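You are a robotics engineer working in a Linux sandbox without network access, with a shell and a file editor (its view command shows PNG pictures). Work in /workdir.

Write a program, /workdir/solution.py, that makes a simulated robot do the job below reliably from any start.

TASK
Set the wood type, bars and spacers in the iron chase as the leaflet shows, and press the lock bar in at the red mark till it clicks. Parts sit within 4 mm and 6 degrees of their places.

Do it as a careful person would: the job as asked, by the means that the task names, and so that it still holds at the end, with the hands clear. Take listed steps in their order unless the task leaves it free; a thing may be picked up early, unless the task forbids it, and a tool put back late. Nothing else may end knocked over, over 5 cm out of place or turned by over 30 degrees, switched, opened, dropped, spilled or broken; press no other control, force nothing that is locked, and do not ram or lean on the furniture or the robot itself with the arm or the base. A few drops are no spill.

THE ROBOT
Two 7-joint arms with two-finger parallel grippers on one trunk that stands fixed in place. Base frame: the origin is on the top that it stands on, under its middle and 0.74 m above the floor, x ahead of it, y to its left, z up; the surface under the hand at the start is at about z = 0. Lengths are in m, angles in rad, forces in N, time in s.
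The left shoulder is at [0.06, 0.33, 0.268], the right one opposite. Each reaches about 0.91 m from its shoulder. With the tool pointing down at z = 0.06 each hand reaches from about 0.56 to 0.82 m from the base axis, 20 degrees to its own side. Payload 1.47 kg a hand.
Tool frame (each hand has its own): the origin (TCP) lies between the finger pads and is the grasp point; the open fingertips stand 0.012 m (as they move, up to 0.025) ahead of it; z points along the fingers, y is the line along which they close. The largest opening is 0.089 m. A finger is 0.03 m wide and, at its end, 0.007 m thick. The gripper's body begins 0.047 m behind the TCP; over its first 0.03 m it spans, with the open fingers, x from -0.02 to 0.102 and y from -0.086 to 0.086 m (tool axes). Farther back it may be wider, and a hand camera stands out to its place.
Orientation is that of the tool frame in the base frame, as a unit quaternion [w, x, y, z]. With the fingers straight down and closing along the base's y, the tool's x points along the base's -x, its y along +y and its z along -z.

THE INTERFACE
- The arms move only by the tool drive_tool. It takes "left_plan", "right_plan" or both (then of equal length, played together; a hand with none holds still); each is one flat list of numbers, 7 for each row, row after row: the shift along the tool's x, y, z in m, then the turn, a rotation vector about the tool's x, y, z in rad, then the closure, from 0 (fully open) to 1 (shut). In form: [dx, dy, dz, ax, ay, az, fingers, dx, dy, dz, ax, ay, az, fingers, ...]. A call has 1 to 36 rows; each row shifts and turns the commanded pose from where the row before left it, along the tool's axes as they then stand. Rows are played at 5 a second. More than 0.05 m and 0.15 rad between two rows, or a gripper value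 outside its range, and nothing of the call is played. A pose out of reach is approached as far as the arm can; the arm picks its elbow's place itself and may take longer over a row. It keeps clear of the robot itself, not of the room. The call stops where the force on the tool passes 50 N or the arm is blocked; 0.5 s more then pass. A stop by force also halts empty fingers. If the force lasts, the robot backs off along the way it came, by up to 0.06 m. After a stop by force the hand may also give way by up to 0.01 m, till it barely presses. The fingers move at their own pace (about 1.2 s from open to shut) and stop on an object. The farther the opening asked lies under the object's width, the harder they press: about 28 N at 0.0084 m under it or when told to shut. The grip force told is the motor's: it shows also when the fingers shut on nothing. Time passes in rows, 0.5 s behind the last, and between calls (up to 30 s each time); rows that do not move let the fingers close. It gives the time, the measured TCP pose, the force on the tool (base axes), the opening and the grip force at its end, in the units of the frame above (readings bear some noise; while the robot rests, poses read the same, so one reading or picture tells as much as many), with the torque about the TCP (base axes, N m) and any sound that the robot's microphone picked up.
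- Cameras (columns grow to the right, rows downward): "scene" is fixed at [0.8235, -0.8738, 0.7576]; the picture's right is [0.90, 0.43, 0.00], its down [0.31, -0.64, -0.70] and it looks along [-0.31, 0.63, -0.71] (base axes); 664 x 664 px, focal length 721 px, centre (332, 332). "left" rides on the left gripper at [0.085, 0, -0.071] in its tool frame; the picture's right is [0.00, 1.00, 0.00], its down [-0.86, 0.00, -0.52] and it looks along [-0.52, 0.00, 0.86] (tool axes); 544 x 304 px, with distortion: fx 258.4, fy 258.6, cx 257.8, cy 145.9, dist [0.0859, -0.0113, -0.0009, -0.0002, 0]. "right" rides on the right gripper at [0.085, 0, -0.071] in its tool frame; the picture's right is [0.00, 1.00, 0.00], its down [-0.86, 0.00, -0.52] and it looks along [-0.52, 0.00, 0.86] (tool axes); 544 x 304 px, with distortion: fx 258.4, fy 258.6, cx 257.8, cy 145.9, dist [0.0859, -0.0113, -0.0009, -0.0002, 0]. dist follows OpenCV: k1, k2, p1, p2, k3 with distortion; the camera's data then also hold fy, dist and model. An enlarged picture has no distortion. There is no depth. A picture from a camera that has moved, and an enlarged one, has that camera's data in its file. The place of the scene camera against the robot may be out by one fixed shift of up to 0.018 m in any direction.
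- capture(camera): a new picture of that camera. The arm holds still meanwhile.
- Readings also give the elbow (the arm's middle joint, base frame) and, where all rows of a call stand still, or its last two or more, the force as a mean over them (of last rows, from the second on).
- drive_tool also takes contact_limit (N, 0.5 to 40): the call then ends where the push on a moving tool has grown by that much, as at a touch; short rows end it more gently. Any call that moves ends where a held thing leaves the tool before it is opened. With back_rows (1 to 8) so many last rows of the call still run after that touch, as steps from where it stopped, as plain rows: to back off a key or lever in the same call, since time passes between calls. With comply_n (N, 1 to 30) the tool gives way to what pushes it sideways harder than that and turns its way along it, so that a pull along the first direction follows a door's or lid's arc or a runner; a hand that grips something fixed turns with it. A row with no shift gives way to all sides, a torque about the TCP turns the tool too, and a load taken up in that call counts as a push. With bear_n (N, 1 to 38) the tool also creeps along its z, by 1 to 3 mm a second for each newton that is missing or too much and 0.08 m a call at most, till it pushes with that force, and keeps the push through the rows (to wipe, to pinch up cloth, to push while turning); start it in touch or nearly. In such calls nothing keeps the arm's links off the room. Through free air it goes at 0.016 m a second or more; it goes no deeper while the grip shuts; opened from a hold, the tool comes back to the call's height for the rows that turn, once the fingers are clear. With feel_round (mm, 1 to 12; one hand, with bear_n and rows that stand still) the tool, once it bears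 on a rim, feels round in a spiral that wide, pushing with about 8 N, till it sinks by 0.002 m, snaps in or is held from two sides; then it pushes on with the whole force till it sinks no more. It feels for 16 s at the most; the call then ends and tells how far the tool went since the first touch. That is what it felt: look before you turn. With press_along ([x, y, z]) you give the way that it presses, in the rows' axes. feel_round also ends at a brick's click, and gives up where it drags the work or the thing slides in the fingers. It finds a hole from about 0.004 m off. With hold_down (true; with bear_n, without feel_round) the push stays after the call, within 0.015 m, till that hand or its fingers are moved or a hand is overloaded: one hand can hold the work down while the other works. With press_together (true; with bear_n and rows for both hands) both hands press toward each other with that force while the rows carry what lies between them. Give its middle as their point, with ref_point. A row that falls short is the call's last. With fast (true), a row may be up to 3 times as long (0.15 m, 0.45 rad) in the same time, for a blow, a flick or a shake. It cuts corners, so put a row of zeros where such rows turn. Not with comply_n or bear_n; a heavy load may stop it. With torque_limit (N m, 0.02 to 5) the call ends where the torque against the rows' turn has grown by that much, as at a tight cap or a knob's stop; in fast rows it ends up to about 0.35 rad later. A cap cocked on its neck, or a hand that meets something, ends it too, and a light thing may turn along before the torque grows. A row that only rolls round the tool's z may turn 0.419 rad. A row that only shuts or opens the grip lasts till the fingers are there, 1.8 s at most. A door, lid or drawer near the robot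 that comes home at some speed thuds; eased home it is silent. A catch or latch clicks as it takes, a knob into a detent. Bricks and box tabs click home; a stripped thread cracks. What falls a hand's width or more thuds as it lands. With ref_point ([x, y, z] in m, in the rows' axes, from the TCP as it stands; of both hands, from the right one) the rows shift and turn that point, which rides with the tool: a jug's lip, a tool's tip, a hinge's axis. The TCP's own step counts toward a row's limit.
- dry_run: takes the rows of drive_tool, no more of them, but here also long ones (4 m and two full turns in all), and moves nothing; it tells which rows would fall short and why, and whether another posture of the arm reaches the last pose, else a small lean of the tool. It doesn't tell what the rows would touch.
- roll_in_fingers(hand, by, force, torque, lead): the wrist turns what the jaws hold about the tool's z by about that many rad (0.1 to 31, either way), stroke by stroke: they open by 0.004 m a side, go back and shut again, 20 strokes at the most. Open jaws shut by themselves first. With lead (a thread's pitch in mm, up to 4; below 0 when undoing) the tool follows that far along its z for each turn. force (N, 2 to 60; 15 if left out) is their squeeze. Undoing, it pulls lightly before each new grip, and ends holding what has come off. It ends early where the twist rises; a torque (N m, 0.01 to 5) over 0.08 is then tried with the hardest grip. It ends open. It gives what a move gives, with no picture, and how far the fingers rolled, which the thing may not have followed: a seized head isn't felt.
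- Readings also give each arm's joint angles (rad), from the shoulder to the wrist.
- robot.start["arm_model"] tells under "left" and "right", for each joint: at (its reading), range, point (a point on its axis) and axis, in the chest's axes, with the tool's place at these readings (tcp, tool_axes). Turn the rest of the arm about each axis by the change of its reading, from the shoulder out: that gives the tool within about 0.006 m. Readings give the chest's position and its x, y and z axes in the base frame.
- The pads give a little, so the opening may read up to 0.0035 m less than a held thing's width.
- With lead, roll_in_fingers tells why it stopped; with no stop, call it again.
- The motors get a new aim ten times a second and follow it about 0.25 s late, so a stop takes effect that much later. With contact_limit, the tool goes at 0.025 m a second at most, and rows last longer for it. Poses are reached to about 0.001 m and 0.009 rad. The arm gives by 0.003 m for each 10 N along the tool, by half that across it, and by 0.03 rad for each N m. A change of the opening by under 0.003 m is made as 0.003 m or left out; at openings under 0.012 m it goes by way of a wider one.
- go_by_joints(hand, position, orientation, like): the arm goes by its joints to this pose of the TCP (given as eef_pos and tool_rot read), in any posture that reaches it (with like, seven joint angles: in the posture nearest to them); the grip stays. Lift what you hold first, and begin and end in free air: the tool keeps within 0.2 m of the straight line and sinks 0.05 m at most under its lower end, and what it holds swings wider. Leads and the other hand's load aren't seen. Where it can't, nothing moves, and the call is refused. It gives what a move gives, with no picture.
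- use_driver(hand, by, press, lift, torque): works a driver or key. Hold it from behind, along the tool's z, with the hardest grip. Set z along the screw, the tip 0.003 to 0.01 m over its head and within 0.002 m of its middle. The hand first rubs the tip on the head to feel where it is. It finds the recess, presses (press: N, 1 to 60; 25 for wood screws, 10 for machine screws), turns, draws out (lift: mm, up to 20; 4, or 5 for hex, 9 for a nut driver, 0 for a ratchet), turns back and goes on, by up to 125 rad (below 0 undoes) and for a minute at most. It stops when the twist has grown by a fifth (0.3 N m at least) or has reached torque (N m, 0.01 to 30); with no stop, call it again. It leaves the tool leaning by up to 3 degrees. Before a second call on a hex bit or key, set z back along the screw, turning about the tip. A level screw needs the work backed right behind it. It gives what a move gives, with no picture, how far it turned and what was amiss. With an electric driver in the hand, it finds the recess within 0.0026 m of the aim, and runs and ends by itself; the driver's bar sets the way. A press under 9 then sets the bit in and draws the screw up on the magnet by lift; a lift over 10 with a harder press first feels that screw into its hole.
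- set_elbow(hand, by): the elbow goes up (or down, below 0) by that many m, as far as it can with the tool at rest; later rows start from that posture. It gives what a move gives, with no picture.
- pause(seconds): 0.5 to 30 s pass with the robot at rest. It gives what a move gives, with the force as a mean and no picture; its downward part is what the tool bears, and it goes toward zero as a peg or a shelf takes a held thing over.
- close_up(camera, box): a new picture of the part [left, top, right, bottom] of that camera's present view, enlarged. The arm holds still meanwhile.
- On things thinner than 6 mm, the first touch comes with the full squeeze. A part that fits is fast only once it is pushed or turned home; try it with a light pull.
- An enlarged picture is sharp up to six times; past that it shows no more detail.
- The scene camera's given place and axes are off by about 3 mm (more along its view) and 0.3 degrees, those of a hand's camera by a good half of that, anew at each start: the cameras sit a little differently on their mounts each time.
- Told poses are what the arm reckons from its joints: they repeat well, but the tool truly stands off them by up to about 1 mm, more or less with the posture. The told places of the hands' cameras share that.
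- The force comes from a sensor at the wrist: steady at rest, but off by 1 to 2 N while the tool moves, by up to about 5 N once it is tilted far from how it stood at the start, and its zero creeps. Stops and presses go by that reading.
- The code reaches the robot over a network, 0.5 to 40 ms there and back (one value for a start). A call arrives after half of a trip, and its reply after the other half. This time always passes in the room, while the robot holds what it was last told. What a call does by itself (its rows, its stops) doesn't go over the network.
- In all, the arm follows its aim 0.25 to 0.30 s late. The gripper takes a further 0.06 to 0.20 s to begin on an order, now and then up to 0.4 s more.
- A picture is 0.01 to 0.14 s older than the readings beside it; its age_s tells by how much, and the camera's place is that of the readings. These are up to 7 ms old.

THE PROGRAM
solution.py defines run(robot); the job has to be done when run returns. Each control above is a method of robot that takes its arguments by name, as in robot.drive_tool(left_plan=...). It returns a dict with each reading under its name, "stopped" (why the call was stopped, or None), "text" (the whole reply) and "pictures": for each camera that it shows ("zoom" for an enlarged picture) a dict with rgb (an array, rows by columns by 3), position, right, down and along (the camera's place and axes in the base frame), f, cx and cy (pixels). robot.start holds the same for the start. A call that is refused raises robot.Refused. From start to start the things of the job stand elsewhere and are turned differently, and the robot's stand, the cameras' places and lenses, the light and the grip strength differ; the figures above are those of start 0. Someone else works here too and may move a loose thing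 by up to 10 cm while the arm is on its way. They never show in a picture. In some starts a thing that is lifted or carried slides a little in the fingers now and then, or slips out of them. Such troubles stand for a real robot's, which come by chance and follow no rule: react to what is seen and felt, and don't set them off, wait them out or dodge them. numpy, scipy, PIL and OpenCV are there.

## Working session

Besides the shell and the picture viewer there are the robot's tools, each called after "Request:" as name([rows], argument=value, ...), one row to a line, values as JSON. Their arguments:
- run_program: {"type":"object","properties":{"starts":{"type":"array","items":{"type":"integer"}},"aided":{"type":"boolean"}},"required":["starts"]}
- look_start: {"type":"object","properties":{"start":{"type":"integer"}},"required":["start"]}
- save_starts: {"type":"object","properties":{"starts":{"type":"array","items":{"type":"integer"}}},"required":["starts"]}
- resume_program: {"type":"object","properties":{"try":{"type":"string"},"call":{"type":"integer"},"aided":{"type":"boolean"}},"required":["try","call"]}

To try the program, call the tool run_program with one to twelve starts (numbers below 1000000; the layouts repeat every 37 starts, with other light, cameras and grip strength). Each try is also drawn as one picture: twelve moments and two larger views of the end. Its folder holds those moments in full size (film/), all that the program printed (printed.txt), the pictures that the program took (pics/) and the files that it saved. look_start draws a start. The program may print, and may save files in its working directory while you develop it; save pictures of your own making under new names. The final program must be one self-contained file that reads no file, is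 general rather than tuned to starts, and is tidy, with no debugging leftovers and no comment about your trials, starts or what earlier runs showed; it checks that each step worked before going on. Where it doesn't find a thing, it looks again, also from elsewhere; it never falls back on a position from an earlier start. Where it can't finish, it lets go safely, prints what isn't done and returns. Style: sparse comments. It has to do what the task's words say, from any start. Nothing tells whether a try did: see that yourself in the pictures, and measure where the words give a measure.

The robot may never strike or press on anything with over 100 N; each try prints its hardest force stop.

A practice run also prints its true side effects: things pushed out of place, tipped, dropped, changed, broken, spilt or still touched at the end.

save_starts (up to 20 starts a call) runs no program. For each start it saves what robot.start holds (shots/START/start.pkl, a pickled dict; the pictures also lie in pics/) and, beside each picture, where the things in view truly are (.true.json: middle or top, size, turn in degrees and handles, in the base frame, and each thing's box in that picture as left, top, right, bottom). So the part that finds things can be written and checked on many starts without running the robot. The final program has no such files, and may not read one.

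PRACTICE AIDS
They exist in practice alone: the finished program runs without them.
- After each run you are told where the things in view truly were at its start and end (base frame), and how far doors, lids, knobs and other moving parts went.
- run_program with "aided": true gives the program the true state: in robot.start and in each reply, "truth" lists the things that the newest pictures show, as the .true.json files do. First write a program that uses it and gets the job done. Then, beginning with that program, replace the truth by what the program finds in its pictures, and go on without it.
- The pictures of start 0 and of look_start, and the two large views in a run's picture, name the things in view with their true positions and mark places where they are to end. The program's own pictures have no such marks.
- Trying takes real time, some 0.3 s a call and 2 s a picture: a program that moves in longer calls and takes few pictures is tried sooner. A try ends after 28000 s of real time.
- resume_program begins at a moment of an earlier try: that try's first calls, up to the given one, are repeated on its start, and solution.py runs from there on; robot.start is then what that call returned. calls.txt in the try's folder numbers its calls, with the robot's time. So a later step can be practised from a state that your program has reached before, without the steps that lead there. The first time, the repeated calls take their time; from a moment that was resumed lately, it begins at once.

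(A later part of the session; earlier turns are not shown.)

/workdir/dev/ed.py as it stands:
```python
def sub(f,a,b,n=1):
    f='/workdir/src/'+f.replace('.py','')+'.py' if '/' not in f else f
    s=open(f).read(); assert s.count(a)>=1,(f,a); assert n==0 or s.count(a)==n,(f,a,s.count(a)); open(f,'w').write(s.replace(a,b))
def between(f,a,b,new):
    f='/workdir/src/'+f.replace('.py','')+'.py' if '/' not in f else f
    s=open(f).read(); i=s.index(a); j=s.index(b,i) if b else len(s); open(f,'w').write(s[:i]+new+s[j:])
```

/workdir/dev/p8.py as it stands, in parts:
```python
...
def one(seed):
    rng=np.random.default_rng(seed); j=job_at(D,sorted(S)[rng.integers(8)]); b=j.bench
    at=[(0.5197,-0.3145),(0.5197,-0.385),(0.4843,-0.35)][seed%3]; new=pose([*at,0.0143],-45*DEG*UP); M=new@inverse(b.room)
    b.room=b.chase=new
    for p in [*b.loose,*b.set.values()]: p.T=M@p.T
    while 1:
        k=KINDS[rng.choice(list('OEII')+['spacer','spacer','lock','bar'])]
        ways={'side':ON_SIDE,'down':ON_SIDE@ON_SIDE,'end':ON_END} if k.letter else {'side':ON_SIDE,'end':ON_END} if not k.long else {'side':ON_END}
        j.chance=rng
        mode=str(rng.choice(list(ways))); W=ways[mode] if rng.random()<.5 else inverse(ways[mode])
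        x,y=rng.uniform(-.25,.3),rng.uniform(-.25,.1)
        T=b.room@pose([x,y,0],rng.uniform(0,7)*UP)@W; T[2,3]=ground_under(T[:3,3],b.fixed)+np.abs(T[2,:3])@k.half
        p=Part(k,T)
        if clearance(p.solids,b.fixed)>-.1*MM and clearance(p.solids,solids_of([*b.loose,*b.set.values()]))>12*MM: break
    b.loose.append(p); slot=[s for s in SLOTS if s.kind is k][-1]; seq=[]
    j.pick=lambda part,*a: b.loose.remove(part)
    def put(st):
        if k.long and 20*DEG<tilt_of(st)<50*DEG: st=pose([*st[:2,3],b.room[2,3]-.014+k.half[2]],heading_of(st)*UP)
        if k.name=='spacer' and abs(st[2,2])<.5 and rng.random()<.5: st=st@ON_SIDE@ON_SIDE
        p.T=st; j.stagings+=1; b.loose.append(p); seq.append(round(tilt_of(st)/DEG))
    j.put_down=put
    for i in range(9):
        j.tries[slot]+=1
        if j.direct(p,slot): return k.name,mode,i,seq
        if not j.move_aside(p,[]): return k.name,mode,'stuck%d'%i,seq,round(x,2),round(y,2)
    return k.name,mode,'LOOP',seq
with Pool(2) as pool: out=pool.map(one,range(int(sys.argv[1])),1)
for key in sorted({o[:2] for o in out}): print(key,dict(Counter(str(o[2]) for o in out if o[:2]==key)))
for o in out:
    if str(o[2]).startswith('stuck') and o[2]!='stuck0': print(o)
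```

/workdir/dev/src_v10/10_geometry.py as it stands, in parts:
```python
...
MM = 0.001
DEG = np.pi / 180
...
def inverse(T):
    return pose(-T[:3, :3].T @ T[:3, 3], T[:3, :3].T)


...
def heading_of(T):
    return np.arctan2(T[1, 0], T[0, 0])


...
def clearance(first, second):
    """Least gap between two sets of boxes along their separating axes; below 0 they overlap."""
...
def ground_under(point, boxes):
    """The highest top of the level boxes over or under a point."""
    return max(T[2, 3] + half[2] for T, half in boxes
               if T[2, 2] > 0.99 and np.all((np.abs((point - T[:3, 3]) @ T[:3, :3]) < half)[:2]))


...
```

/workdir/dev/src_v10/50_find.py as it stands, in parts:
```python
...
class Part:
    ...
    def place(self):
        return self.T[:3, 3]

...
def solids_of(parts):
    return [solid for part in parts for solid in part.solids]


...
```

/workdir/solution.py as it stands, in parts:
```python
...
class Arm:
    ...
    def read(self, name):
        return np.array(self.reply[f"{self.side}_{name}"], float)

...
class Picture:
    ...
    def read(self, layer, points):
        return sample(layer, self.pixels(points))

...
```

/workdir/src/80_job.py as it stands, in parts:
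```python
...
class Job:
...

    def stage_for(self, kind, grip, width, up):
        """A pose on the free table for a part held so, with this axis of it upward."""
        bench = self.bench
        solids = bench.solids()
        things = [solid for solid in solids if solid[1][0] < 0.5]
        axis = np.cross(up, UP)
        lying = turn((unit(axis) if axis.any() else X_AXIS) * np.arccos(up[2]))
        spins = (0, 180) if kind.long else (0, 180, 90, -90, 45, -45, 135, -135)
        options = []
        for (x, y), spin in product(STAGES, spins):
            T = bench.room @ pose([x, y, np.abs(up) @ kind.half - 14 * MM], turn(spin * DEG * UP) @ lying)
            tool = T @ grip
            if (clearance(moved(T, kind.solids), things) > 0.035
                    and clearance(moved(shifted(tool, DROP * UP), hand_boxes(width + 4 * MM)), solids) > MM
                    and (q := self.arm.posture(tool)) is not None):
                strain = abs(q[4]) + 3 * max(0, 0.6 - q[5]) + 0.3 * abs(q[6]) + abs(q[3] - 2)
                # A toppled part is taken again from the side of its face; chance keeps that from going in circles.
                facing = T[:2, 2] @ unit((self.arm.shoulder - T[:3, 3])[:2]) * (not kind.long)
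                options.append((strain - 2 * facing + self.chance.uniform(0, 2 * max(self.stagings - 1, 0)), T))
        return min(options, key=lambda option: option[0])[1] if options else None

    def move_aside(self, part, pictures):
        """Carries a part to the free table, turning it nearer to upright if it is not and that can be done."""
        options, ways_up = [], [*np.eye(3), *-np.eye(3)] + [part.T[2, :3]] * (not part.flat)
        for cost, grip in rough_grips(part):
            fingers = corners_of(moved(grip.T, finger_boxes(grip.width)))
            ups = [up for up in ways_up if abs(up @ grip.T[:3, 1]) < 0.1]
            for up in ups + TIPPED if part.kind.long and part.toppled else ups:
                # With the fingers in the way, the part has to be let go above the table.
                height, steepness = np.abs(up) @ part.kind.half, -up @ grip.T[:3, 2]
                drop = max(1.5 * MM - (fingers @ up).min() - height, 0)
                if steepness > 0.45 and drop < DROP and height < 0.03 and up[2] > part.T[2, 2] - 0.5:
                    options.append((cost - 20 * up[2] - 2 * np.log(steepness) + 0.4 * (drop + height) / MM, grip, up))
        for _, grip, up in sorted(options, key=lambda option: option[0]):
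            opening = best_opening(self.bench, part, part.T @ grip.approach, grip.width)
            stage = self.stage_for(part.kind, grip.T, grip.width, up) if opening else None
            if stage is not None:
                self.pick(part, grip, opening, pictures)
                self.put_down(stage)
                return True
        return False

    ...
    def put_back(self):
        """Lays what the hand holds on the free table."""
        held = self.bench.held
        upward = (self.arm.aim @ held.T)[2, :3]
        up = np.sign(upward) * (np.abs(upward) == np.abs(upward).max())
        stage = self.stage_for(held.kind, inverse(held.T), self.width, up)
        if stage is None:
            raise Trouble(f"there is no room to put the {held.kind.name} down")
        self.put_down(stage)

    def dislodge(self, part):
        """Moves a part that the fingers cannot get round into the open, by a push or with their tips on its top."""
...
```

```bash
cd /workdir/dev; python3 - <<'E'
from ed import *
sub('/workdir/dev/p8.py',"""        if not j.move_aside(p,[]): return k.name,mode,'stuck%d'%i,seq,round(x,2),round(y,2)
""","""        if not j.move_aside(p,[]):
            j.arm.fingers=j.arm.line=j.arm.rise=b.travel=lambda *a,**k:None; j.arm.creep=lambda *a,**k:True
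            old=p.place.copy()
            try: j.dislodge(p); seq.append('d%s'%((b.room[:3,:3].T@(p.place-old))[:2]*1e3).round().astype(int))
            except Trouble as e: return k.name,mode,'stuck',seq,round(x,3),round(y,3),round(heading_of(inverse(b.room)@T)/DEG),str(e),round(clearance(p.solids,solids_of(q for q in b.loose if q is not p))*1e3)
            p.T[2,3]=ground_under(p.place,b.fixed)+np.abs(p.T[2,:3])@k.half
""")
sub('/workdir/dev/p8.py',"if str(o[2]).startswith('stuck') and o[2]!='stuck0': print(o)","if o[2] in ('stuck','LOOP'): print(o)")
E
time OMP_NUM_THREADS=1 python3 p8.py 300 2>&1 | cut -c1-200 | tail -24
```

```text
('lock', 'side') {'stuck': 4, '1': 13, 'LOOP': 1}
('spacer', 'end') {'1': 46, '2': 6, 'stuck': 1}
('spacer', 'side') {'1': 22, '2': 11, 'stuck': 2, '3': 3, '4': 1}
('I', 'down', 'stuck', [], -0.225, -0.233, -139, 'the I cannot be taken', 116)
('E', 'end', 'stuck', [], -0.234, -0.198, 12, 'the E cannot be taken', 89)
('lock', 'side', 'stuck', ['d[ -3 -12]'], -0.191, -0.16, 167, 'the lock cannot be taken', 49)
('spacer', 'side', 'stuck', [], -0.171, -0.246, 126, 'the spacer cannot be taken', 131)
('spacer', 'end', 'stuck', [], -0.224, -0.22, -6, 'the spacer cannot be taken', 115)
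('lock', 'side', 'stuck', ['d[-25   2]'], -0.103, 0.009, -94, 'the lock has no way out', 8)
('lock', 'side', 'LOOP', ['d[52 30]', 'd[34 20]', 'd[22 13]', 'd[  6 -10]', 'd[10  6]', 'd[  6 -10]', 'd[22 13]', 'd[ 13 -22]', 'd[22 13]'])
('lock', 'side', 'stuck', [], -0.131, -0.206, 150, 'the lock cannot be taken', 65)
('O', 'end', 'stuck', [], -0.24, -0.223, -161, 'the O cannot be taken', 112)
('lock', 'side', 'stuck', ['d[ 52 -30]', 'd[ 22 -13]', 'd[10 -6]', 'd[ 6 10]'], -0.042, -0.177, -30, 'the lock has no way out', 19)
('I', 'end', 'stuck', [], -0.247, -0.25, 26, 'the I cannot be taken', 141)
('bar', 'side', 'stuck', [], -0.122, -0.222, -23, 'the bar cannot be taken', 90)
('spacer', 'side', 'stuck', [], -0.226, -0.211, 126, 'the spacer cannot be taken', 95)
('E', 'end', 'stuck', [], -0.223, -0.216, 54, 'the E cannot be taken', 104)
('I', 'end', 'stuck', [], -0.238, -0.247, 51, 'the I cannot be taken', 139)
('I', 'down', 'stuck', [], -0.244, -0.201, 117, 'the I cannot be taken', 90)
('I', 'side', 'stuck', [], -0.181, -0.187, 152, 'the I cannot be taken', 67)
('I', 'side', 'stuck', [], -0.237, -0.224, 89, 'the I cannot be taken', 116)
('bar', 'side', 'LOOP', ['d[23 33]', 'd[10 -7]', 'd[ 7 10]', 'd[ 21 -14]', 'd[14 21]', 90, 90, 90, 90])
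('bar', 'side', 'stuck', [], -0.233, -0.235, -4, 'the bar cannot be taken', 126)
('bar', 'side', 'stuck', [], -0.22, -0.186, 134, 'the bar cannot be taken', 32)
real	3m24.807s
user	6m45.009s
sys	0m0.204s
```

```bash
cd /workdir/dev; python3 - <<'E'
from ed import *
sub('80_job','''    def stage_for(self, kind, grip, width, up):
        """A pose on the free table for a part held so, with this axis of it upward."""
        bench = self.bench
        solids = bench.solids()
''','''    def stage_for(self, part, grip, width, up):
        """A pose on the free table for a part held so, with this axis of it upward."""
        bench, kind = self.bench, part.kind
        solids = bench.solids(but=part)
''')
sub('80_job','self.stage_for(part.kind, grip.T','self.stage_for(part, grip.T')
sub('80_job','self.stage_for(held.kind, inverse','self.stage_for(held, inverse')
sub('/workdir/dev/p8.py',"if clearance(p.solids,b.fixed)>-.1*MM and","if np.linalg.norm((p.place-j.arm.shoulder)[:2])>.23 and clearance(p.solids,b.fixed)>-.1*MM and")
sub('/workdir/dev/p8.py',"['spacer','spacer','lock','bar']","['spacer','spacer','lock','bar','lock','bar']")
E
time OMP_NUM_THREADS=1 python3 p8.py 360 2>&1 | cut -c1-200 | tail -24
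```

```text
('E', 'down') {'2': 15}
('E', 'end') {'1': 13, '2': 1}
('E', 'side') {'1': 13, '2': 1}
('I', 'down') {'2': 21, '3': 2}
('I', 'end') {'1': 39, '2': 2}
('I', 'side') {'2': 12, '1': 17, 'stuck': 1, '5': 1}
('O', 'down') {'2': 9}
('O', 'end') {'1': 17}
('O', 'side') {'1': 14}
('bar', 'side') {'1': 44, 'stuck': 1}
('lock', 'side') {'1': 39}
('spacer', 'end') {'1': 54, '2': 4}
('spacer', 'side') {'1': 26, '2': 9, '3': 2, '4': 2, '5': 1}
('I', 'side', 'stuck', [], 0.177, 0.011, 62, 'the I has no way out', 12)
('bar', 'side', 'stuck', ['d[-25   2]'], -0.103, 0.009, -94, 'the bar has no way out', 10)
real	4m8.803s
user	8m8.239s
sys	0m0.245s
```

```bash
cd /workdir; awk 'length>120' src/*.py; cp -r src dev/src_v11; python3 dev/build.py chaos 4 1 11
```

```text
2170 lines
```

Request:
run_program(starts=[12,29,36], aided=true)

```text
start 12: the program ran to its end; ended at 1352 s after 780 calls; force stops 0; side effects: none; picture: runs/044_start12/film.png
truly, at the start (base frame, m): furniture bar middle [0.331, -0.178, 0.018], turned -45.0 degrees; blank spacer middle [0.709, -0.351, 0.018], turned -47.0 degrees; poster letter o middle [0.888, -0.461, 0.019], turned -40.0 degrees; poster letter p middle [0.429, -0.18, 0.021], turned -45.0 degrees; poster letter e middle [0.387, -0.029, 0.021], turned -47.0 degrees; poster letter n middle [0.769, -0.583, 0.021], turned -3.0 degrees; blank spacer middle [0.703, -0.47, 0.018], turned -1.0 degrees; furniture bar middle [0.656, -0.503, 0.018], turned -45.0 degrees; poster letter s middle [0.483, -0.125, 0.021], turned -47.0 degrees; poster letter t middle [0.643, -0.374, 0.021], turned -40.0 degrees; poster letter u middle [0.41, -0.089, 0.021], turned -130.0 degrees; poster letter d middle [0.757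, -0.4, 0.021], turned -42.0 degrees; poster letter i middle [0.32, -0.045, 0.021], turned 156.0 degrees; poster letter o middle [0.352, -0.127, 0.021], turned -150.0 degrees; furniture bar middle [0.295, -0.214, 0.018], turned -45.0 degrees; lock bar middle [0.602, -0.562, 0.02], turned 97.0 degrees
truly, at the end (base frame, m): furniture bar middle [0.528, -0.307, 0.023], turned -45.0 degrees; blank spacer middle [0.504, -0.24, 0.023], turned -45.0 degrees; poster letter o middle [0.463, -0.286, 0.026], turned -45.0 degrees; poster letter p middle [0.558, -0.293, 0.026], turned -44.0 degrees; poster letter e middle [0.539, -0.276, 0.026], turned -45.0 degrees; poster letter n middle [0.521, -0.257, 0.026], turned 135.0 degrees; blank spacer middle [0.595, -0.33, 0.023], turned -45.0 degrees; furniture bar middle [0.571, -0.263, 0.023], turned -45.0 degrees; poster letter s middle [0.549, -0.37, 0.026], turned -45.0 degrees; poster letter t middle [0.53, -0.352, 0.026], turned -45.0 degrees; poster letter u middle [0.512, -0.334, 0.026], turned -45.0 degrees; poster letter d middle [0.492, -0.315, 0.026], turned -45.0 degrees; poster letter i middle [0.478, -0.3, 0.026], turned 135.0 degrees; poster letter o middle [0.578, -0.313, 0.026], turned 135.0 degrees; furniture bar middle [0.485, -0.35, 0.023], turned -45.0 degrees; lock bar middle [0.47, -0.364, 0.025], turned 135.0 degrees
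Setback: a move was cut short (chaos).
Setback: a move was cut short (chaos).
Setback: a move was cut short (chaos).
Setback: a move was cut short (chaos).
The forme is set and the lock bar has clicked.

start 29: the program ran to its end; ended at 1698 s after 990 calls; force stops 0; side effects: none; picture: runs/044_start29/film.png
truly, at the start (base frame, m): furniture bar middle [0.331, -0.249, 0.018], turned -45.0 degrees; blank spacer middle [0.709, -0.422, 0.018], turned -47.0 degrees; poster letter o middle [0.859, -0.609, 0.018], turned 113.0 degrees; poster letter p middle [0.438, -0.239, 0.021], turned 102.0 degrees; poster letter e middle [0.4, -0.09, 0.021], turned 56.0 degrees; poster letter n middle [0.771, -0.663, 0.021], turned -179.0 degrees; blank spacer middle [0.699, -0.543, 0.018], turned -141.0 degrees; furniture bar middle [0.656, -0.574, 0.018], turned -45.0 degrees; poster letter s middle [0.479, -0.177, 0.021], turned 131.0 degrees; poster letter t middle [0.655, -0.477, 0.021], turned -45.0 degrees; poster letter u middle [0.315, -0.045, 0.021], turned 94.0 degrees; poster letter d middle [0.757, -0.47, 0.021], turned -42.0 degrees; poster letter i middle [0.339, -0.129, 0.021], turned -118.0 degrees; poster letter o middle [0.38, -0.202, 0.021], turned -45.0 degrees; furniture bar middle [0.295, -0.285, 0.018], turned -45.0 degrees; lock bar middle [0.62, -0.61, 0.02], turned -45.0 degrees
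truly, at the end (base frame, m): furniture bar middle [0.571, -0.334, 0.023], turned -45.0 degrees; blank spacer middle [0.504, -0.311, 0.023], turned -45.0 degrees; poster letter o middle [0.463, -0.356, 0.026], turned 135.0 degrees; poster letter p middle [0.557, -0.363, 0.026], turned -45.0 degrees; poster letter e middle [0.539, -0.346, 0.026], turned -45.0 degrees; poster letter n middle [0.521, -0.327, 0.026], turned -45.0 degrees; blank spacer middle [0.595, -0.401, 0.023], turned 135.0 degrees; furniture bar middle [0.528, -0.378, 0.023], turned 135.0 degrees; poster letter s middle [0.548, -0.441, 0.026], turned -45.0 degrees; poster letter t middle [0.529, -0.422, 0.026], turned -45.0 degrees; poster letter u middle [0.511, -0.404, 0.026], turned -45.0 degrees; poster letter d middle [0.492, -0.385, 0.026], turned -45.0 degrees; poster letter i middle [0.477, -0.37, 0.026], turned -45.0 degrees; poster letter o middle [0.577, -0.384, 0.026], turned -45.0 degrees; furniture bar middle [0.485, -0.421, 0.023], turned 135.0 degrees; lock bar middle [0.47, -0.435, 0.025], turned -45.0 degrees
Setback: a move was cut short (chaos).
Setback: a move was cut short (chaos).
Setback: a move was cut short (chaos).
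Setback: a move was cut short (chaos).
Setback: the O met something in the chase.
The forme is set and the lock bar has clicked.

start 36: the program ran to its end; ended at 1493 s after 818 calls; force stops 0; side effects: none; picture: runs/044_start36/film.png
truly, at the start (base frame, m): furniture bar middle [0.331, -0.249, 0.018], turned -45.0 degrees; blank spacer middle [0.692, -0.395, 0.018], turned 144.0 degrees; poster letter o middle [0.877, -0.516, 0.018], turned 148.0 degrees; poster letter p middle [0.41, -0.249, 0.021], turned -59.0 degrees; poster letter e middle [0.384, -0.078, 0.021], turned -48.0 degrees; poster letter n middle [0.756, -0.609, 0.021], turned 124.0 degrees; blank spacer middle [0.725, -0.523, 0.018], turned -167.0 degrees; furniture bar middle [0.656, -0.574, 0.018], turned -45.0 degrees; poster letter s middle [0.483, -0.196, 0.021], turned -47.0 degrees; poster letter t middle [0.655, -0.477, 0.021], turned -45.0 degrees; poster letter u middle [0.435, -0.148, 0.021], turned -41.0 degrees; poster letter d middle [0.757, -0.47, 0.021], turned -42.0 degrees; poster letter i middle [0.321, -0.065, 0.021], turned 103.0 degrees; poster letter o middle [0.368, -0.214, 0.021], turned -37.0 degrees; furniture bar middle [0.295, -0.285, 0.018], turned -45.0 degrees; lock bar middle [0.597, -0.605, 0.02], turned -65.0 degrees
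truly, at the end (base frame, m): furniture bar middle [0.528, -0.377, 0.023], turned 135.0 degrees; blank spacer middle [0.595, -0.401, 0.023], turned -45.0 degrees; poster letter o middle [0.463, -0.356, 0.026], turned 135.0 degrees; poster letter p middle [0.558, -0.364, 0.026], turned -45.0 degrees; poster letter e middle [0.539, -0.345, 0.026], turned -45.0 degrees; poster letter n middle [0.521, -0.328, 0.026], turned 135.0 degrees; blank spacer middle [0.504, -0.311, 0.023], turned -45.0 degrees; furniture bar middle [0.571, -0.334, 0.023], turned -45.0 degrees; poster letter s middle [0.548, -0.441, 0.026], turned -45.0 degrees; poster letter t middle [0.53, -0.423, 0.026], turned -45.0 degrees; poster letter u middle [0.512, -0.405, 0.026], turned -45.0 degrees; poster letter d middle [0.493, -0.386, 0.026], turned -45.0 degrees; poster letter i middle [0.478, -0.371, 0.026], turned -45.0 degrees; poster letter o middle [0.578, -0.384, 0.026], turned -45.0 degrees; furniture bar middle [0.485, -0.42, 0.023], turned -45.0 degrees; lock bar middle [0.47, -0.435, 0.025], turned -45.0 degrees
Setback: a move was cut short (chaos).
Setback: a move was cut short (chaos).
Setback: a move was cut short (chaos).
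Setback: a move was cut short (chaos).
The forme is set and the lock bar has clicked.
```

```bash
cd /workdir; python3 dev/build.py final; cp solution.py dev/final_v5.py; md5sum solution.py; awk 'length>120' solution.py; python3 -m pyflakes solution.py 2>&1 | head -5; python3 - <<'E'
import ast,re
s=open('/workdir/solution.py').read(); t=ast.parse(s)
names=[n.name for n in ast.walk(t) if isinstance(n,(ast.FunctionDef,ast.ClassDef))]+[x.id for n in t.body if isinstance(n,ast.Assign) for g in n.targets for x in ast.walk(g) if isinstance(x,ast.Name)]
print('unused:',[n for n in names if len(re.findall(r'\b%s\b'%n,s))<2 and not n.startswith('__')])
print(re.findall(r'open\(|pickle|truth|chaos',s))
E
```

```text
2005 lines
9061b4f7624a31c47d6532207589e609  solution.py
python3.13: No module named pyflakes
unused: ['run']
[]
```

Request:
run_program(starts=[443,437,423,415,432,436])

```text
start 443: the program ran to its end; ended at 917 s after 542 calls; force stops 0; side effects: none; picture: runs/045_start443/film.png
truly, at the start (base frame, m): furniture bar middle [0.331, -0.249, 0.018], turned -45.0 degrees; blank spacer middle [0.692, -0.395, 0.018], turned 144.0 degrees; poster letter o middle [0.877, -0.516, 0.018], turned 148.0 degrees; poster letter p middle [0.41, -0.249, 0.021], turned -59.0 degrees; poster letter e middle [0.384, -0.078, 0.021], turned -48.0 degrees; poster letter n middle [0.756, -0.609, 0.021], turned 124.0 degrees; blank spacer middle [0.725, -0.523, 0.018], turned -167.0 degrees; furniture bar middle [0.656, -0.574, 0.018], turned -45.0 degrees; poster letter s middle [0.483, -0.196, 0.021], turned -47.0 degrees; poster letter t middle [0.655, -0.477, 0.021], turned -45.0 degrees; poster letter u middle [0.435, -0.148, 0.021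], turned -41.0 degrees; poster letter d middle [0.757, -0.47, 0.021], turned -42.0 degrees; poster letter i middle [0.321, -0.065, 0.021], turned 103.0 degrees; poster letter o middle [0.368, -0.214, 0.021], turned -37.0 degrees; furniture bar middle [0.295, -0.285, 0.018], turned -45.0 degrees; lock bar middle [0.597, -0.605, 0.02], turned -65.0 degrees
truly, at the end (base frame, m): furniture bar middle [0.571, -0.334, 0.023], turned -45.0 degrees; blank spacer middle [0.504, -0.31, 0.023], turned -45.0 degrees; poster letter o middle [0.463, -0.356, 0.026], turned 135.0 degrees; poster letter p middle [0.557, -0.364, 0.026], turned -45.0 degrees; poster letter e middle [0.539, -0.346, 0.026], turned -45.0 degrees; poster letter n middle [0.522, -0.328, 0.026], turned -45.0 degrees; blank spacer middle [0.594, -0.4, 0.023], turned -45.0 degrees; furniture bar middle [0.528, -0.377, 0.023], turned -45.0 degrees; poster letter s middle [0.549, -0.442, 0.026], turned -45.0 degrees; poster letter t middle [0.53, -0.423, 0.026], turned -45.0 degrees; poster letter u middle [0.512, -0.405, 0.026], turned -45.0 degrees; poster letter d middle [0.493, -0.386, 0.026], turned -45.0 degrees; poster letter i middle [0.478, -0.371, 0.026], turned 135.0 degrees; poster letter o middle [0.576, -0.383, 0.026], turned -45.0 degrees; furniture bar middle [0.485, -0.42, 0.023], turned -45.0 degrees; lock bar middle [0.47, -0.435, 0.025], turned -45.0 degrees
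The forme is set and the lock bar has clicked.

start 437: the program ran to its end; ended at 1095 s after 643 calls; force stops 0; side effects: none; picture: runs/045_start437/film.png
truly, at the start (base frame, m): furniture bar middle [0.296, -0.214, 0.018], turned -45.0 degrees; blank spacer middle [0.674, -0.387, 0.018], turned -47.0 degrees; poster letter o middle [0.795, -0.512, 0.021], turned -156.0 degrees; poster letter p middle [0.393, -0.215, 0.021], turned -45.0 degrees; poster letter e middle [0.314, -0.091, 0.021], turned 137.0 degrees; poster letter n middle [0.734, -0.587, 0.021], turned -140.0 degrees; blank spacer middle [0.668, -0.489, 0.018], turned -39.0 degrees; furniture bar middle [0.621, -0.539, 0.018], turned -45.0 degrees; poster letter s middle [0.448, -0.161, 0.021], turned -47.0 degrees; poster letter t middle [0.6, -0.45, 0.021], turned 3.0 degrees; poster letter u middle [0.199, -0.041, 0.013], turned -95.0 degrees; poster letter d middle [0.722, -0.435, 0.021], turned -42.0 degrees; poster letter i middle [0.239, -0.107, 0.021], turned -86.0 degrees; poster letter o middle [0.34, -0.139, 0.021], turned 6.0 degrees; furniture bar middle [0.26, -0.25, 0.018], turned -45.0 degrees; lock bar middle [0.568, -0.602, 0.02], turned 118.0 degrees
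truly, at the end (base frame, m): furniture bar middle [0.492, -0.342, 0.023], turned -45.0 degrees; blank spacer middle [0.469, -0.275, 0.023], turned 135.0 degrees; poster letter o middle [0.428, -0.321, 0.026], turned -45.0 degrees; poster letter p middle [0.521, -0.328, 0.026], turned -45.0 degrees; poster letter e middle [0.504, -0.31, 0.026], turned -45.0 degrees; poster letter n middle [0.486, -0.292, 0.026], turned -45.0 degrees; blank spacer middle [0.558, -0.364, 0.023], turned -45.0 degrees; furniture bar middle [0.536, -0.299, 0.023], turned -45.0 degrees; poster letter s middle [0.514, -0.407, 0.026], turned -45.0 degrees; poster letter t middle [0.495, -0.388, 0.026], turned -45.0 degrees; poster letter u middle [0.476, -0.37, 0.026], turned -45.0 degrees; poster letter d middle [0.457, -0.35, 0.026], turned -45.0 degrees; poster letter i middle [0.443, -0.336, 0.026], turned -45.0 degrees; poster letter o middle [0.54, -0.347, 0.026], turned -45.0 degrees; furniture bar middle [0.449, -0.385, 0.023], turned -45.0 degrees; lock bar middle [0.435, -0.4, 0.025], turned 135.0 degrees
Setback: the bar is no longer where it was.
Setback: a move was cut short (stopped in row 3 (right hand): the held thing left the tool; the commanded pose is now the measured one).
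The forme is set and the lock bar has clicked.

start 423: the program ran to its end; ended at 1150 s after 666 calls; force stops 0; side effects: none; picture: runs/045_start423/film.png
truly, at the start (base frame, m): furniture bar middle [0.296, -0.214, 0.018], turned -45.0 degrees; blank spacer middle [0.663, -0.363, 0.018], turned -136.0 degrees; poster letter o middle [0.827, -0.493, 0.021], turned -58.0 degrees; poster letter p middle [0.404, -0.231, 0.021], turned -99.0 degrees; poster letter e middle [0.351, -0.064, 0.021], turned -47.0 degrees; poster letter n middle [0.775, -0.56, 0.021], turned -17.0 degrees; blank spacer middle [0.668, -0.489, 0.018], turned -39.0 degrees; furniture bar middle [0.621, -0.539, 0.018], turned -45.0 degrees; poster letter s middle [0.47, -0.182, 0.021], turned 116.0 degrees; poster letter t middle [0.592, -0.439, 0.021], turned -110.0 degrees; poster letter u middle [0.225, -0.023, 0.013], turned 173.0 degrees; poster letter d middle [0.717, -0.443, 0.021], turned 159.0 degrees; poster letter i middle [0.235, -0.108, 0.021], turned 40.0 degrees; poster letter o middle [0.357, -0.177, 0.021], turned -101.0 degrees; furniture bar middle [0.257, -0.285, 0.018], turned -60.0 degrees; lock bar middle [0.585, -0.575, 0.02], turned -45.0 degrees
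truly, at the end (base frame, m): furniture bar middle [0.492, -0.342, 0.023], turned -45.0 degrees; blank spacer middle [0.469, -0.275, 0.023], turned 135.0 degrees; poster letter o middle [0.428, -0.32, 0.026], turned 135.0 degrees; poster letter p middle [0.521, -0.328, 0.026], turned -45.0 degrees; poster letter e middle [0.504, -0.31, 0.026], turned -45.0 degrees; poster letter n middle [0.486, -0.292, 0.026], turned -45.0 degrees; blank spacer middle [0.558, -0.364, 0.023], turned -45.0 degrees; furniture bar middle [0.536, -0.299, 0.023], turned -45.0 degrees; poster letter s middle [0.513, -0.405, 0.026], turned -45.0 degrees; poster letter t middle [0.494, -0.387, 0.026], turned -45.0 degrees; poster letter u middle [0.476, -0.368, 0.026], turned -45.0 degrees; poster letter d middle [0.457, -0.349, 0.026], turned -45.0 degrees; poster letter i middle [0.442, -0.335, 0.026], turned -45.0 degrees; poster letter o middle [0.541, -0.347, 0.026], turned -45.0 degrees; furniture bar middle [0.45, -0.385, 0.023], turned -45.0 degrees; lock bar middle [0.435, -0.399, 0.025], turned -45.0 degrees
Setback: a move was cut short (stopped in row 5 (right hand): the held thing left the tool; the commanded pose is now the measured one).
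Setback: a move was cut short (stopped in row 5 (right hand): the held thing left the tool; the commanded pose is now the measured one).
The forme is set and the lock bar has clicked.

start 415: the program ran to its end; ended at 999 s after 577 calls; force stops 0; side effects: none; picture: runs/045_start415/film.png
truly, at the start (base frame, m): furniture bar middle [0.331, -0.178, 0.018], turned -45.0 degrees; blank spacer middle [0.711, -0.324, 0.018], turned -133.0 degrees; poster letter o middle [0.892, -0.466, 0.019], turned 109.0 degrees; poster letter p middle [0.462, -0.191, 0.021], turned 149.0 degrees; poster letter e middle [0.385, -0.054, 0.021], turned 127.0 degrees; poster letter n middle [0.852, -0.546, 0.019], turned 88.0 degrees; blank spacer middle [0.701, -0.474, 0.018], turned -35.0 degrees; furniture bar middle [0.656, -0.503, 0.018], turned -45.0 degrees; poster letter s middle [0.534, -0.153, 0.021], turned 41.0 degrees; poster letter t middle [0.651, -0.383, 0.021], turned -98.0 degrees; poster letter u middle [0.449, -0.124, 0.021], turned -145.0 degrees; poster letter d middle [0.757, -0.4, 0.021], turned -42.0 degrees; poster letter i middle [0.31, -0.081, 0.021], turned 52.0 degrees; poster letter o middle [0.38, -0.132, 0.021], turned -45.0 degrees; furniture bar middle [0.295, -0.214, 0.018], turned -45.0 degrees; lock bar middle [0.661, -0.63, 0.02], turned -64.0 degrees
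truly, at the end (base frame, m): furniture bar middle [0.571, -0.263, 0.023], turned -45.0 degrees; blank spacer middle [0.504, -0.24, 0.023], turned -45.0 degrees; poster letter o middle [0.463, -0.286, 0.026], turned -45.0 degrees; poster letter p middle [0.557, -0.293, 0.026], turned -45.0 degrees; poster letter e middle [0.539, -0.275, 0.026], turned -45.0 degrees; poster letter n middle [0.521, -0.257, 0.026], turned -45.0 degrees; blank spacer middle [0.593, -0.329, 0.023], turned -45.0 degrees; furniture bar middle [0.528, -0.307, 0.023], turned 135.0 degrees; poster letter s middle [0.547, -0.37, 0.026], turned -45.0 degrees; poster letter t middle [0.529, -0.352, 0.026], turned -45.0 degrees; poster letter u middle [0.511, -0.334, 0.026], turned -45.0 degrees; poster letter d middle [0.492, -0.314, 0.026], turned -45.0 degrees; poster letter i middle [0.477, -0.3, 0.026], turned -45.0 degrees; poster letter o middle [0.576, -0.312, 0.026], turned 135.0 degrees; furniture bar middle [0.484, -0.35, 0.023], turned 135.0 degrees; lock bar middle [0.47, -0.364, 0.025], turned -45.0 degrees
The forme is set and the lock bar has clicked.

start 432: the program ran to its end; ended at 962 s after 583 calls; force stops 0; side effects: none; picture: runs/045_start432/film.png
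truly, at the start (base frame, m): furniture bar middle [0.331, -0.249, 0.018], turned -45.0 degrees; blank spacer middle [0.687, -0.411, 0.018], turned -135.0 degrees; poster letter o middle [0.805, -0.518, 0.021], turned -53.0 degrees; poster letter p middle [0.414, -0.233, 0.021], turned -97.0 degrees; poster letter e middle [0.324, -0.016, 0.018], turned 86.0 degrees; poster letter n middle [0.751, -0.573, 0.021], turned -44.0 degrees; blank spacer middle [0.717, -0.537, 0.018], turned 44.0 degrees; furniture bar middle [0.638, -0.543, 0.018], turned 130.0 degrees; poster letter s middle [0.483, -0.196, 0.021], turned -47.0 degrees; poster letter t middle [0.655, -0.477, 0.021], turned -45.0 degrees; poster letter u middle [0.4, -0.117, 0.021], turned -120.0 degrees; poster letter d middle [0.751, -0.448, 0.021], turned -54.0 degrees; poster letter i middle [0.315, -0.117, 0.021], turned -44.0 degrees; poster letter o middle [0.346, -0.198, 0.021], turned -169.0 degrees; furniture bar middle [0.295, -0.285, 0.018], turned -45.0 degrees; lock bar middle [0.62, -0.61, 0.02], turned -45.0 degrees
truly, at the end (base frame, m): furniture bar middle [0.528, -0.378, 0.023], turned 135.0 degrees; blank spacer middle [0.504, -0.31, 0.023], turned 135.0 degrees; poster letter o middle [0.463, -0.356, 0.026], turned -45.0 degrees; poster letter p middle [0.557, -0.363, 0.026], turned -45.0 degrees; poster letter e middle [0.539, -0.345, 0.026], turned -45.0 degrees; poster letter n middle [0.521, -0.328, 0.026], turned -45.0 degrees; blank spacer middle [0.593, -0.399, 0.023], turned -45.0 degrees; furniture bar middle [0.571, -0.334, 0.023], turned 135.0 degrees; poster letter s middle [0.548, -0.441, 0.026], turned -45.0 degrees; poster letter t middle [0.529, -0.422,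 0.026], turned -45.0 degrees; poster letter u middle [0.511, -0.404, 0.026], turned -45.0 degrees; poster letter d middle [0.492, -0.385, 0.026], turned -45.0 degrees; poster letter i middle [0.477, -0.37, 0.026], turned -45.0 degrees; poster letter o middle [0.576, -0.382, 0.026], turned 135.0 degrees; furniture bar middle [0.484, -0.42, 0.023], turned -45.0 degrees; lock bar middle [0.47, -0.435, 0.025], turned -45.0 degrees
Setback: the E is no longer where it was.
Setback: the bar has slid in the fingers.
The forme is set and the lock bar has clicked.

start 436: the program ran to its end; ended at 978 s after 580 calls; force stops 0; side effects: none; picture: runs/045_start436/film.png
truly, at the start (base frame, m): furniture bar middle [0.331, -0.249, 0.018], turned -45.0 degrees; blank spacer middle [0.709, -0.422, 0.018], turned -47.0 degrees; poster letter o middle [0.859, -0.609, 0.018], turned 113.0 degrees; poster letter p middle [0.438, -0.239, 0.021], turned 102.0 degrees; poster letter e middle [0.4, -0.09, 0.021], turned 56.0 degrees; poster letter n middle [0.771, -0.663, 0.021], turned -179.0 degrees; blank spacer middle [0.699, -0.543, 0.018], turned -141.0 degrees; furniture bar middle [0.656, -0.574, 0.018], turned -45.0 degrees; poster letter s middle [0.479, -0.177, 0.021], turned 131.0 degrees; poster letter t middle [0.655, -0.477, 0.021], turned -45.0 degrees; poster letter u middle [0.315, -0.045, 0.021], turned 94.0 degrees; poster letter d middle [0.757, -0.47, 0.021], turned -42.0 degrees; poster letter i middle [0.339, -0.129, 0.021], turned -118.0 degrees; poster letter o middle [0.38, -0.202, 0.021], turned -45.0 degrees; furniture bar middle [0.295, -0.285, 0.018], turned -45.0 degrees; lock bar middle [0.62, -0.61, 0.02], turned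 -45.0 degrees
truly, at the end (base frame, m): furniture bar middle [0.571, -0.334, 0.023], turned -45.0 degrees; blank spacer middle [0.504, -0.31, 0.023], turned 135.0 degrees; poster letter o middle [0.463, -0.356, 0.026], turned 135.0 degrees; poster letter p middle [0.557, -0.363, 0.026], turned -45.0 degrees; poster letter e middle [0.539, -0.346, 0.026], turned -45.0 degrees; poster letter n middle [0.522, -0.328, 0.026], turned -45.0 degrees; blank spacer middle [0.594, -0.4, 0.023], turned 135.0 degrees; furniture bar middle [0.484, -0.421, 0.023], turned -45.0 degrees; poster letter s middle [0.548, -0.441, 0.026], turned -45.0 degrees; poster letter t middle [0.529, -0.423, 0.026], turned -45.0 degrees; poster letter u middle [0.511, -0.404, 0.026], turned -45.0 degrees; poster letter d middle [0.492, -0.385, 0.026], turned -45.0 degrees; poster letter i middle [0.477, -0.371, 0.026], turned -45.0 degrees; poster letter o middle [0.576, -0.382, 0.026], turned -45.0 degrees; furniture bar middle [0.528, -0.377, 0.023], turned -45.0 degrees; lock bar middle [0.47, -0.435, 0.025], turned -45.0 degrees
Setback: a move was cut short (stopped in row 8 (right hand): the held thing left the tool; the commanded pose is now the measured one).
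Setback: a move was cut short (stopped in row 11 (right hand): the held thing left the tool; the commanded pose is now the measured one).
The forme is set and the lock bar has clicked.
```

```bash
cd /workdir; md5sum solution.py dev/final_v5.py; cat dev/endv.py; cd dev; OMP_NUM_THREADS=1 python3 endv.py 045
```

```text
9061b4f7624a31c47d6532207589e609  solution.py
9061b4f7624a31c47d6532207589e609  dev/final_v5.py
import sys,glob,cv2,numpy as np
ims=[]
for r in sorted(glob.glob('/workdir/runs/%s*'%sys.argv[1])):
    im=cv2.imread(r+'/film.png')[600:,640:]; cv2.putText(im,r.split('_')[-1],(5,18),0,0.7,(255,255,255),2); ims.append(im)
while len(ims)%3: ims.append(ims[0]*0)
cv2.imwrite('o.png',np.vstack([np.hstack(ims[i:i+3]) for i in range(0,len(ims),3)]))
```

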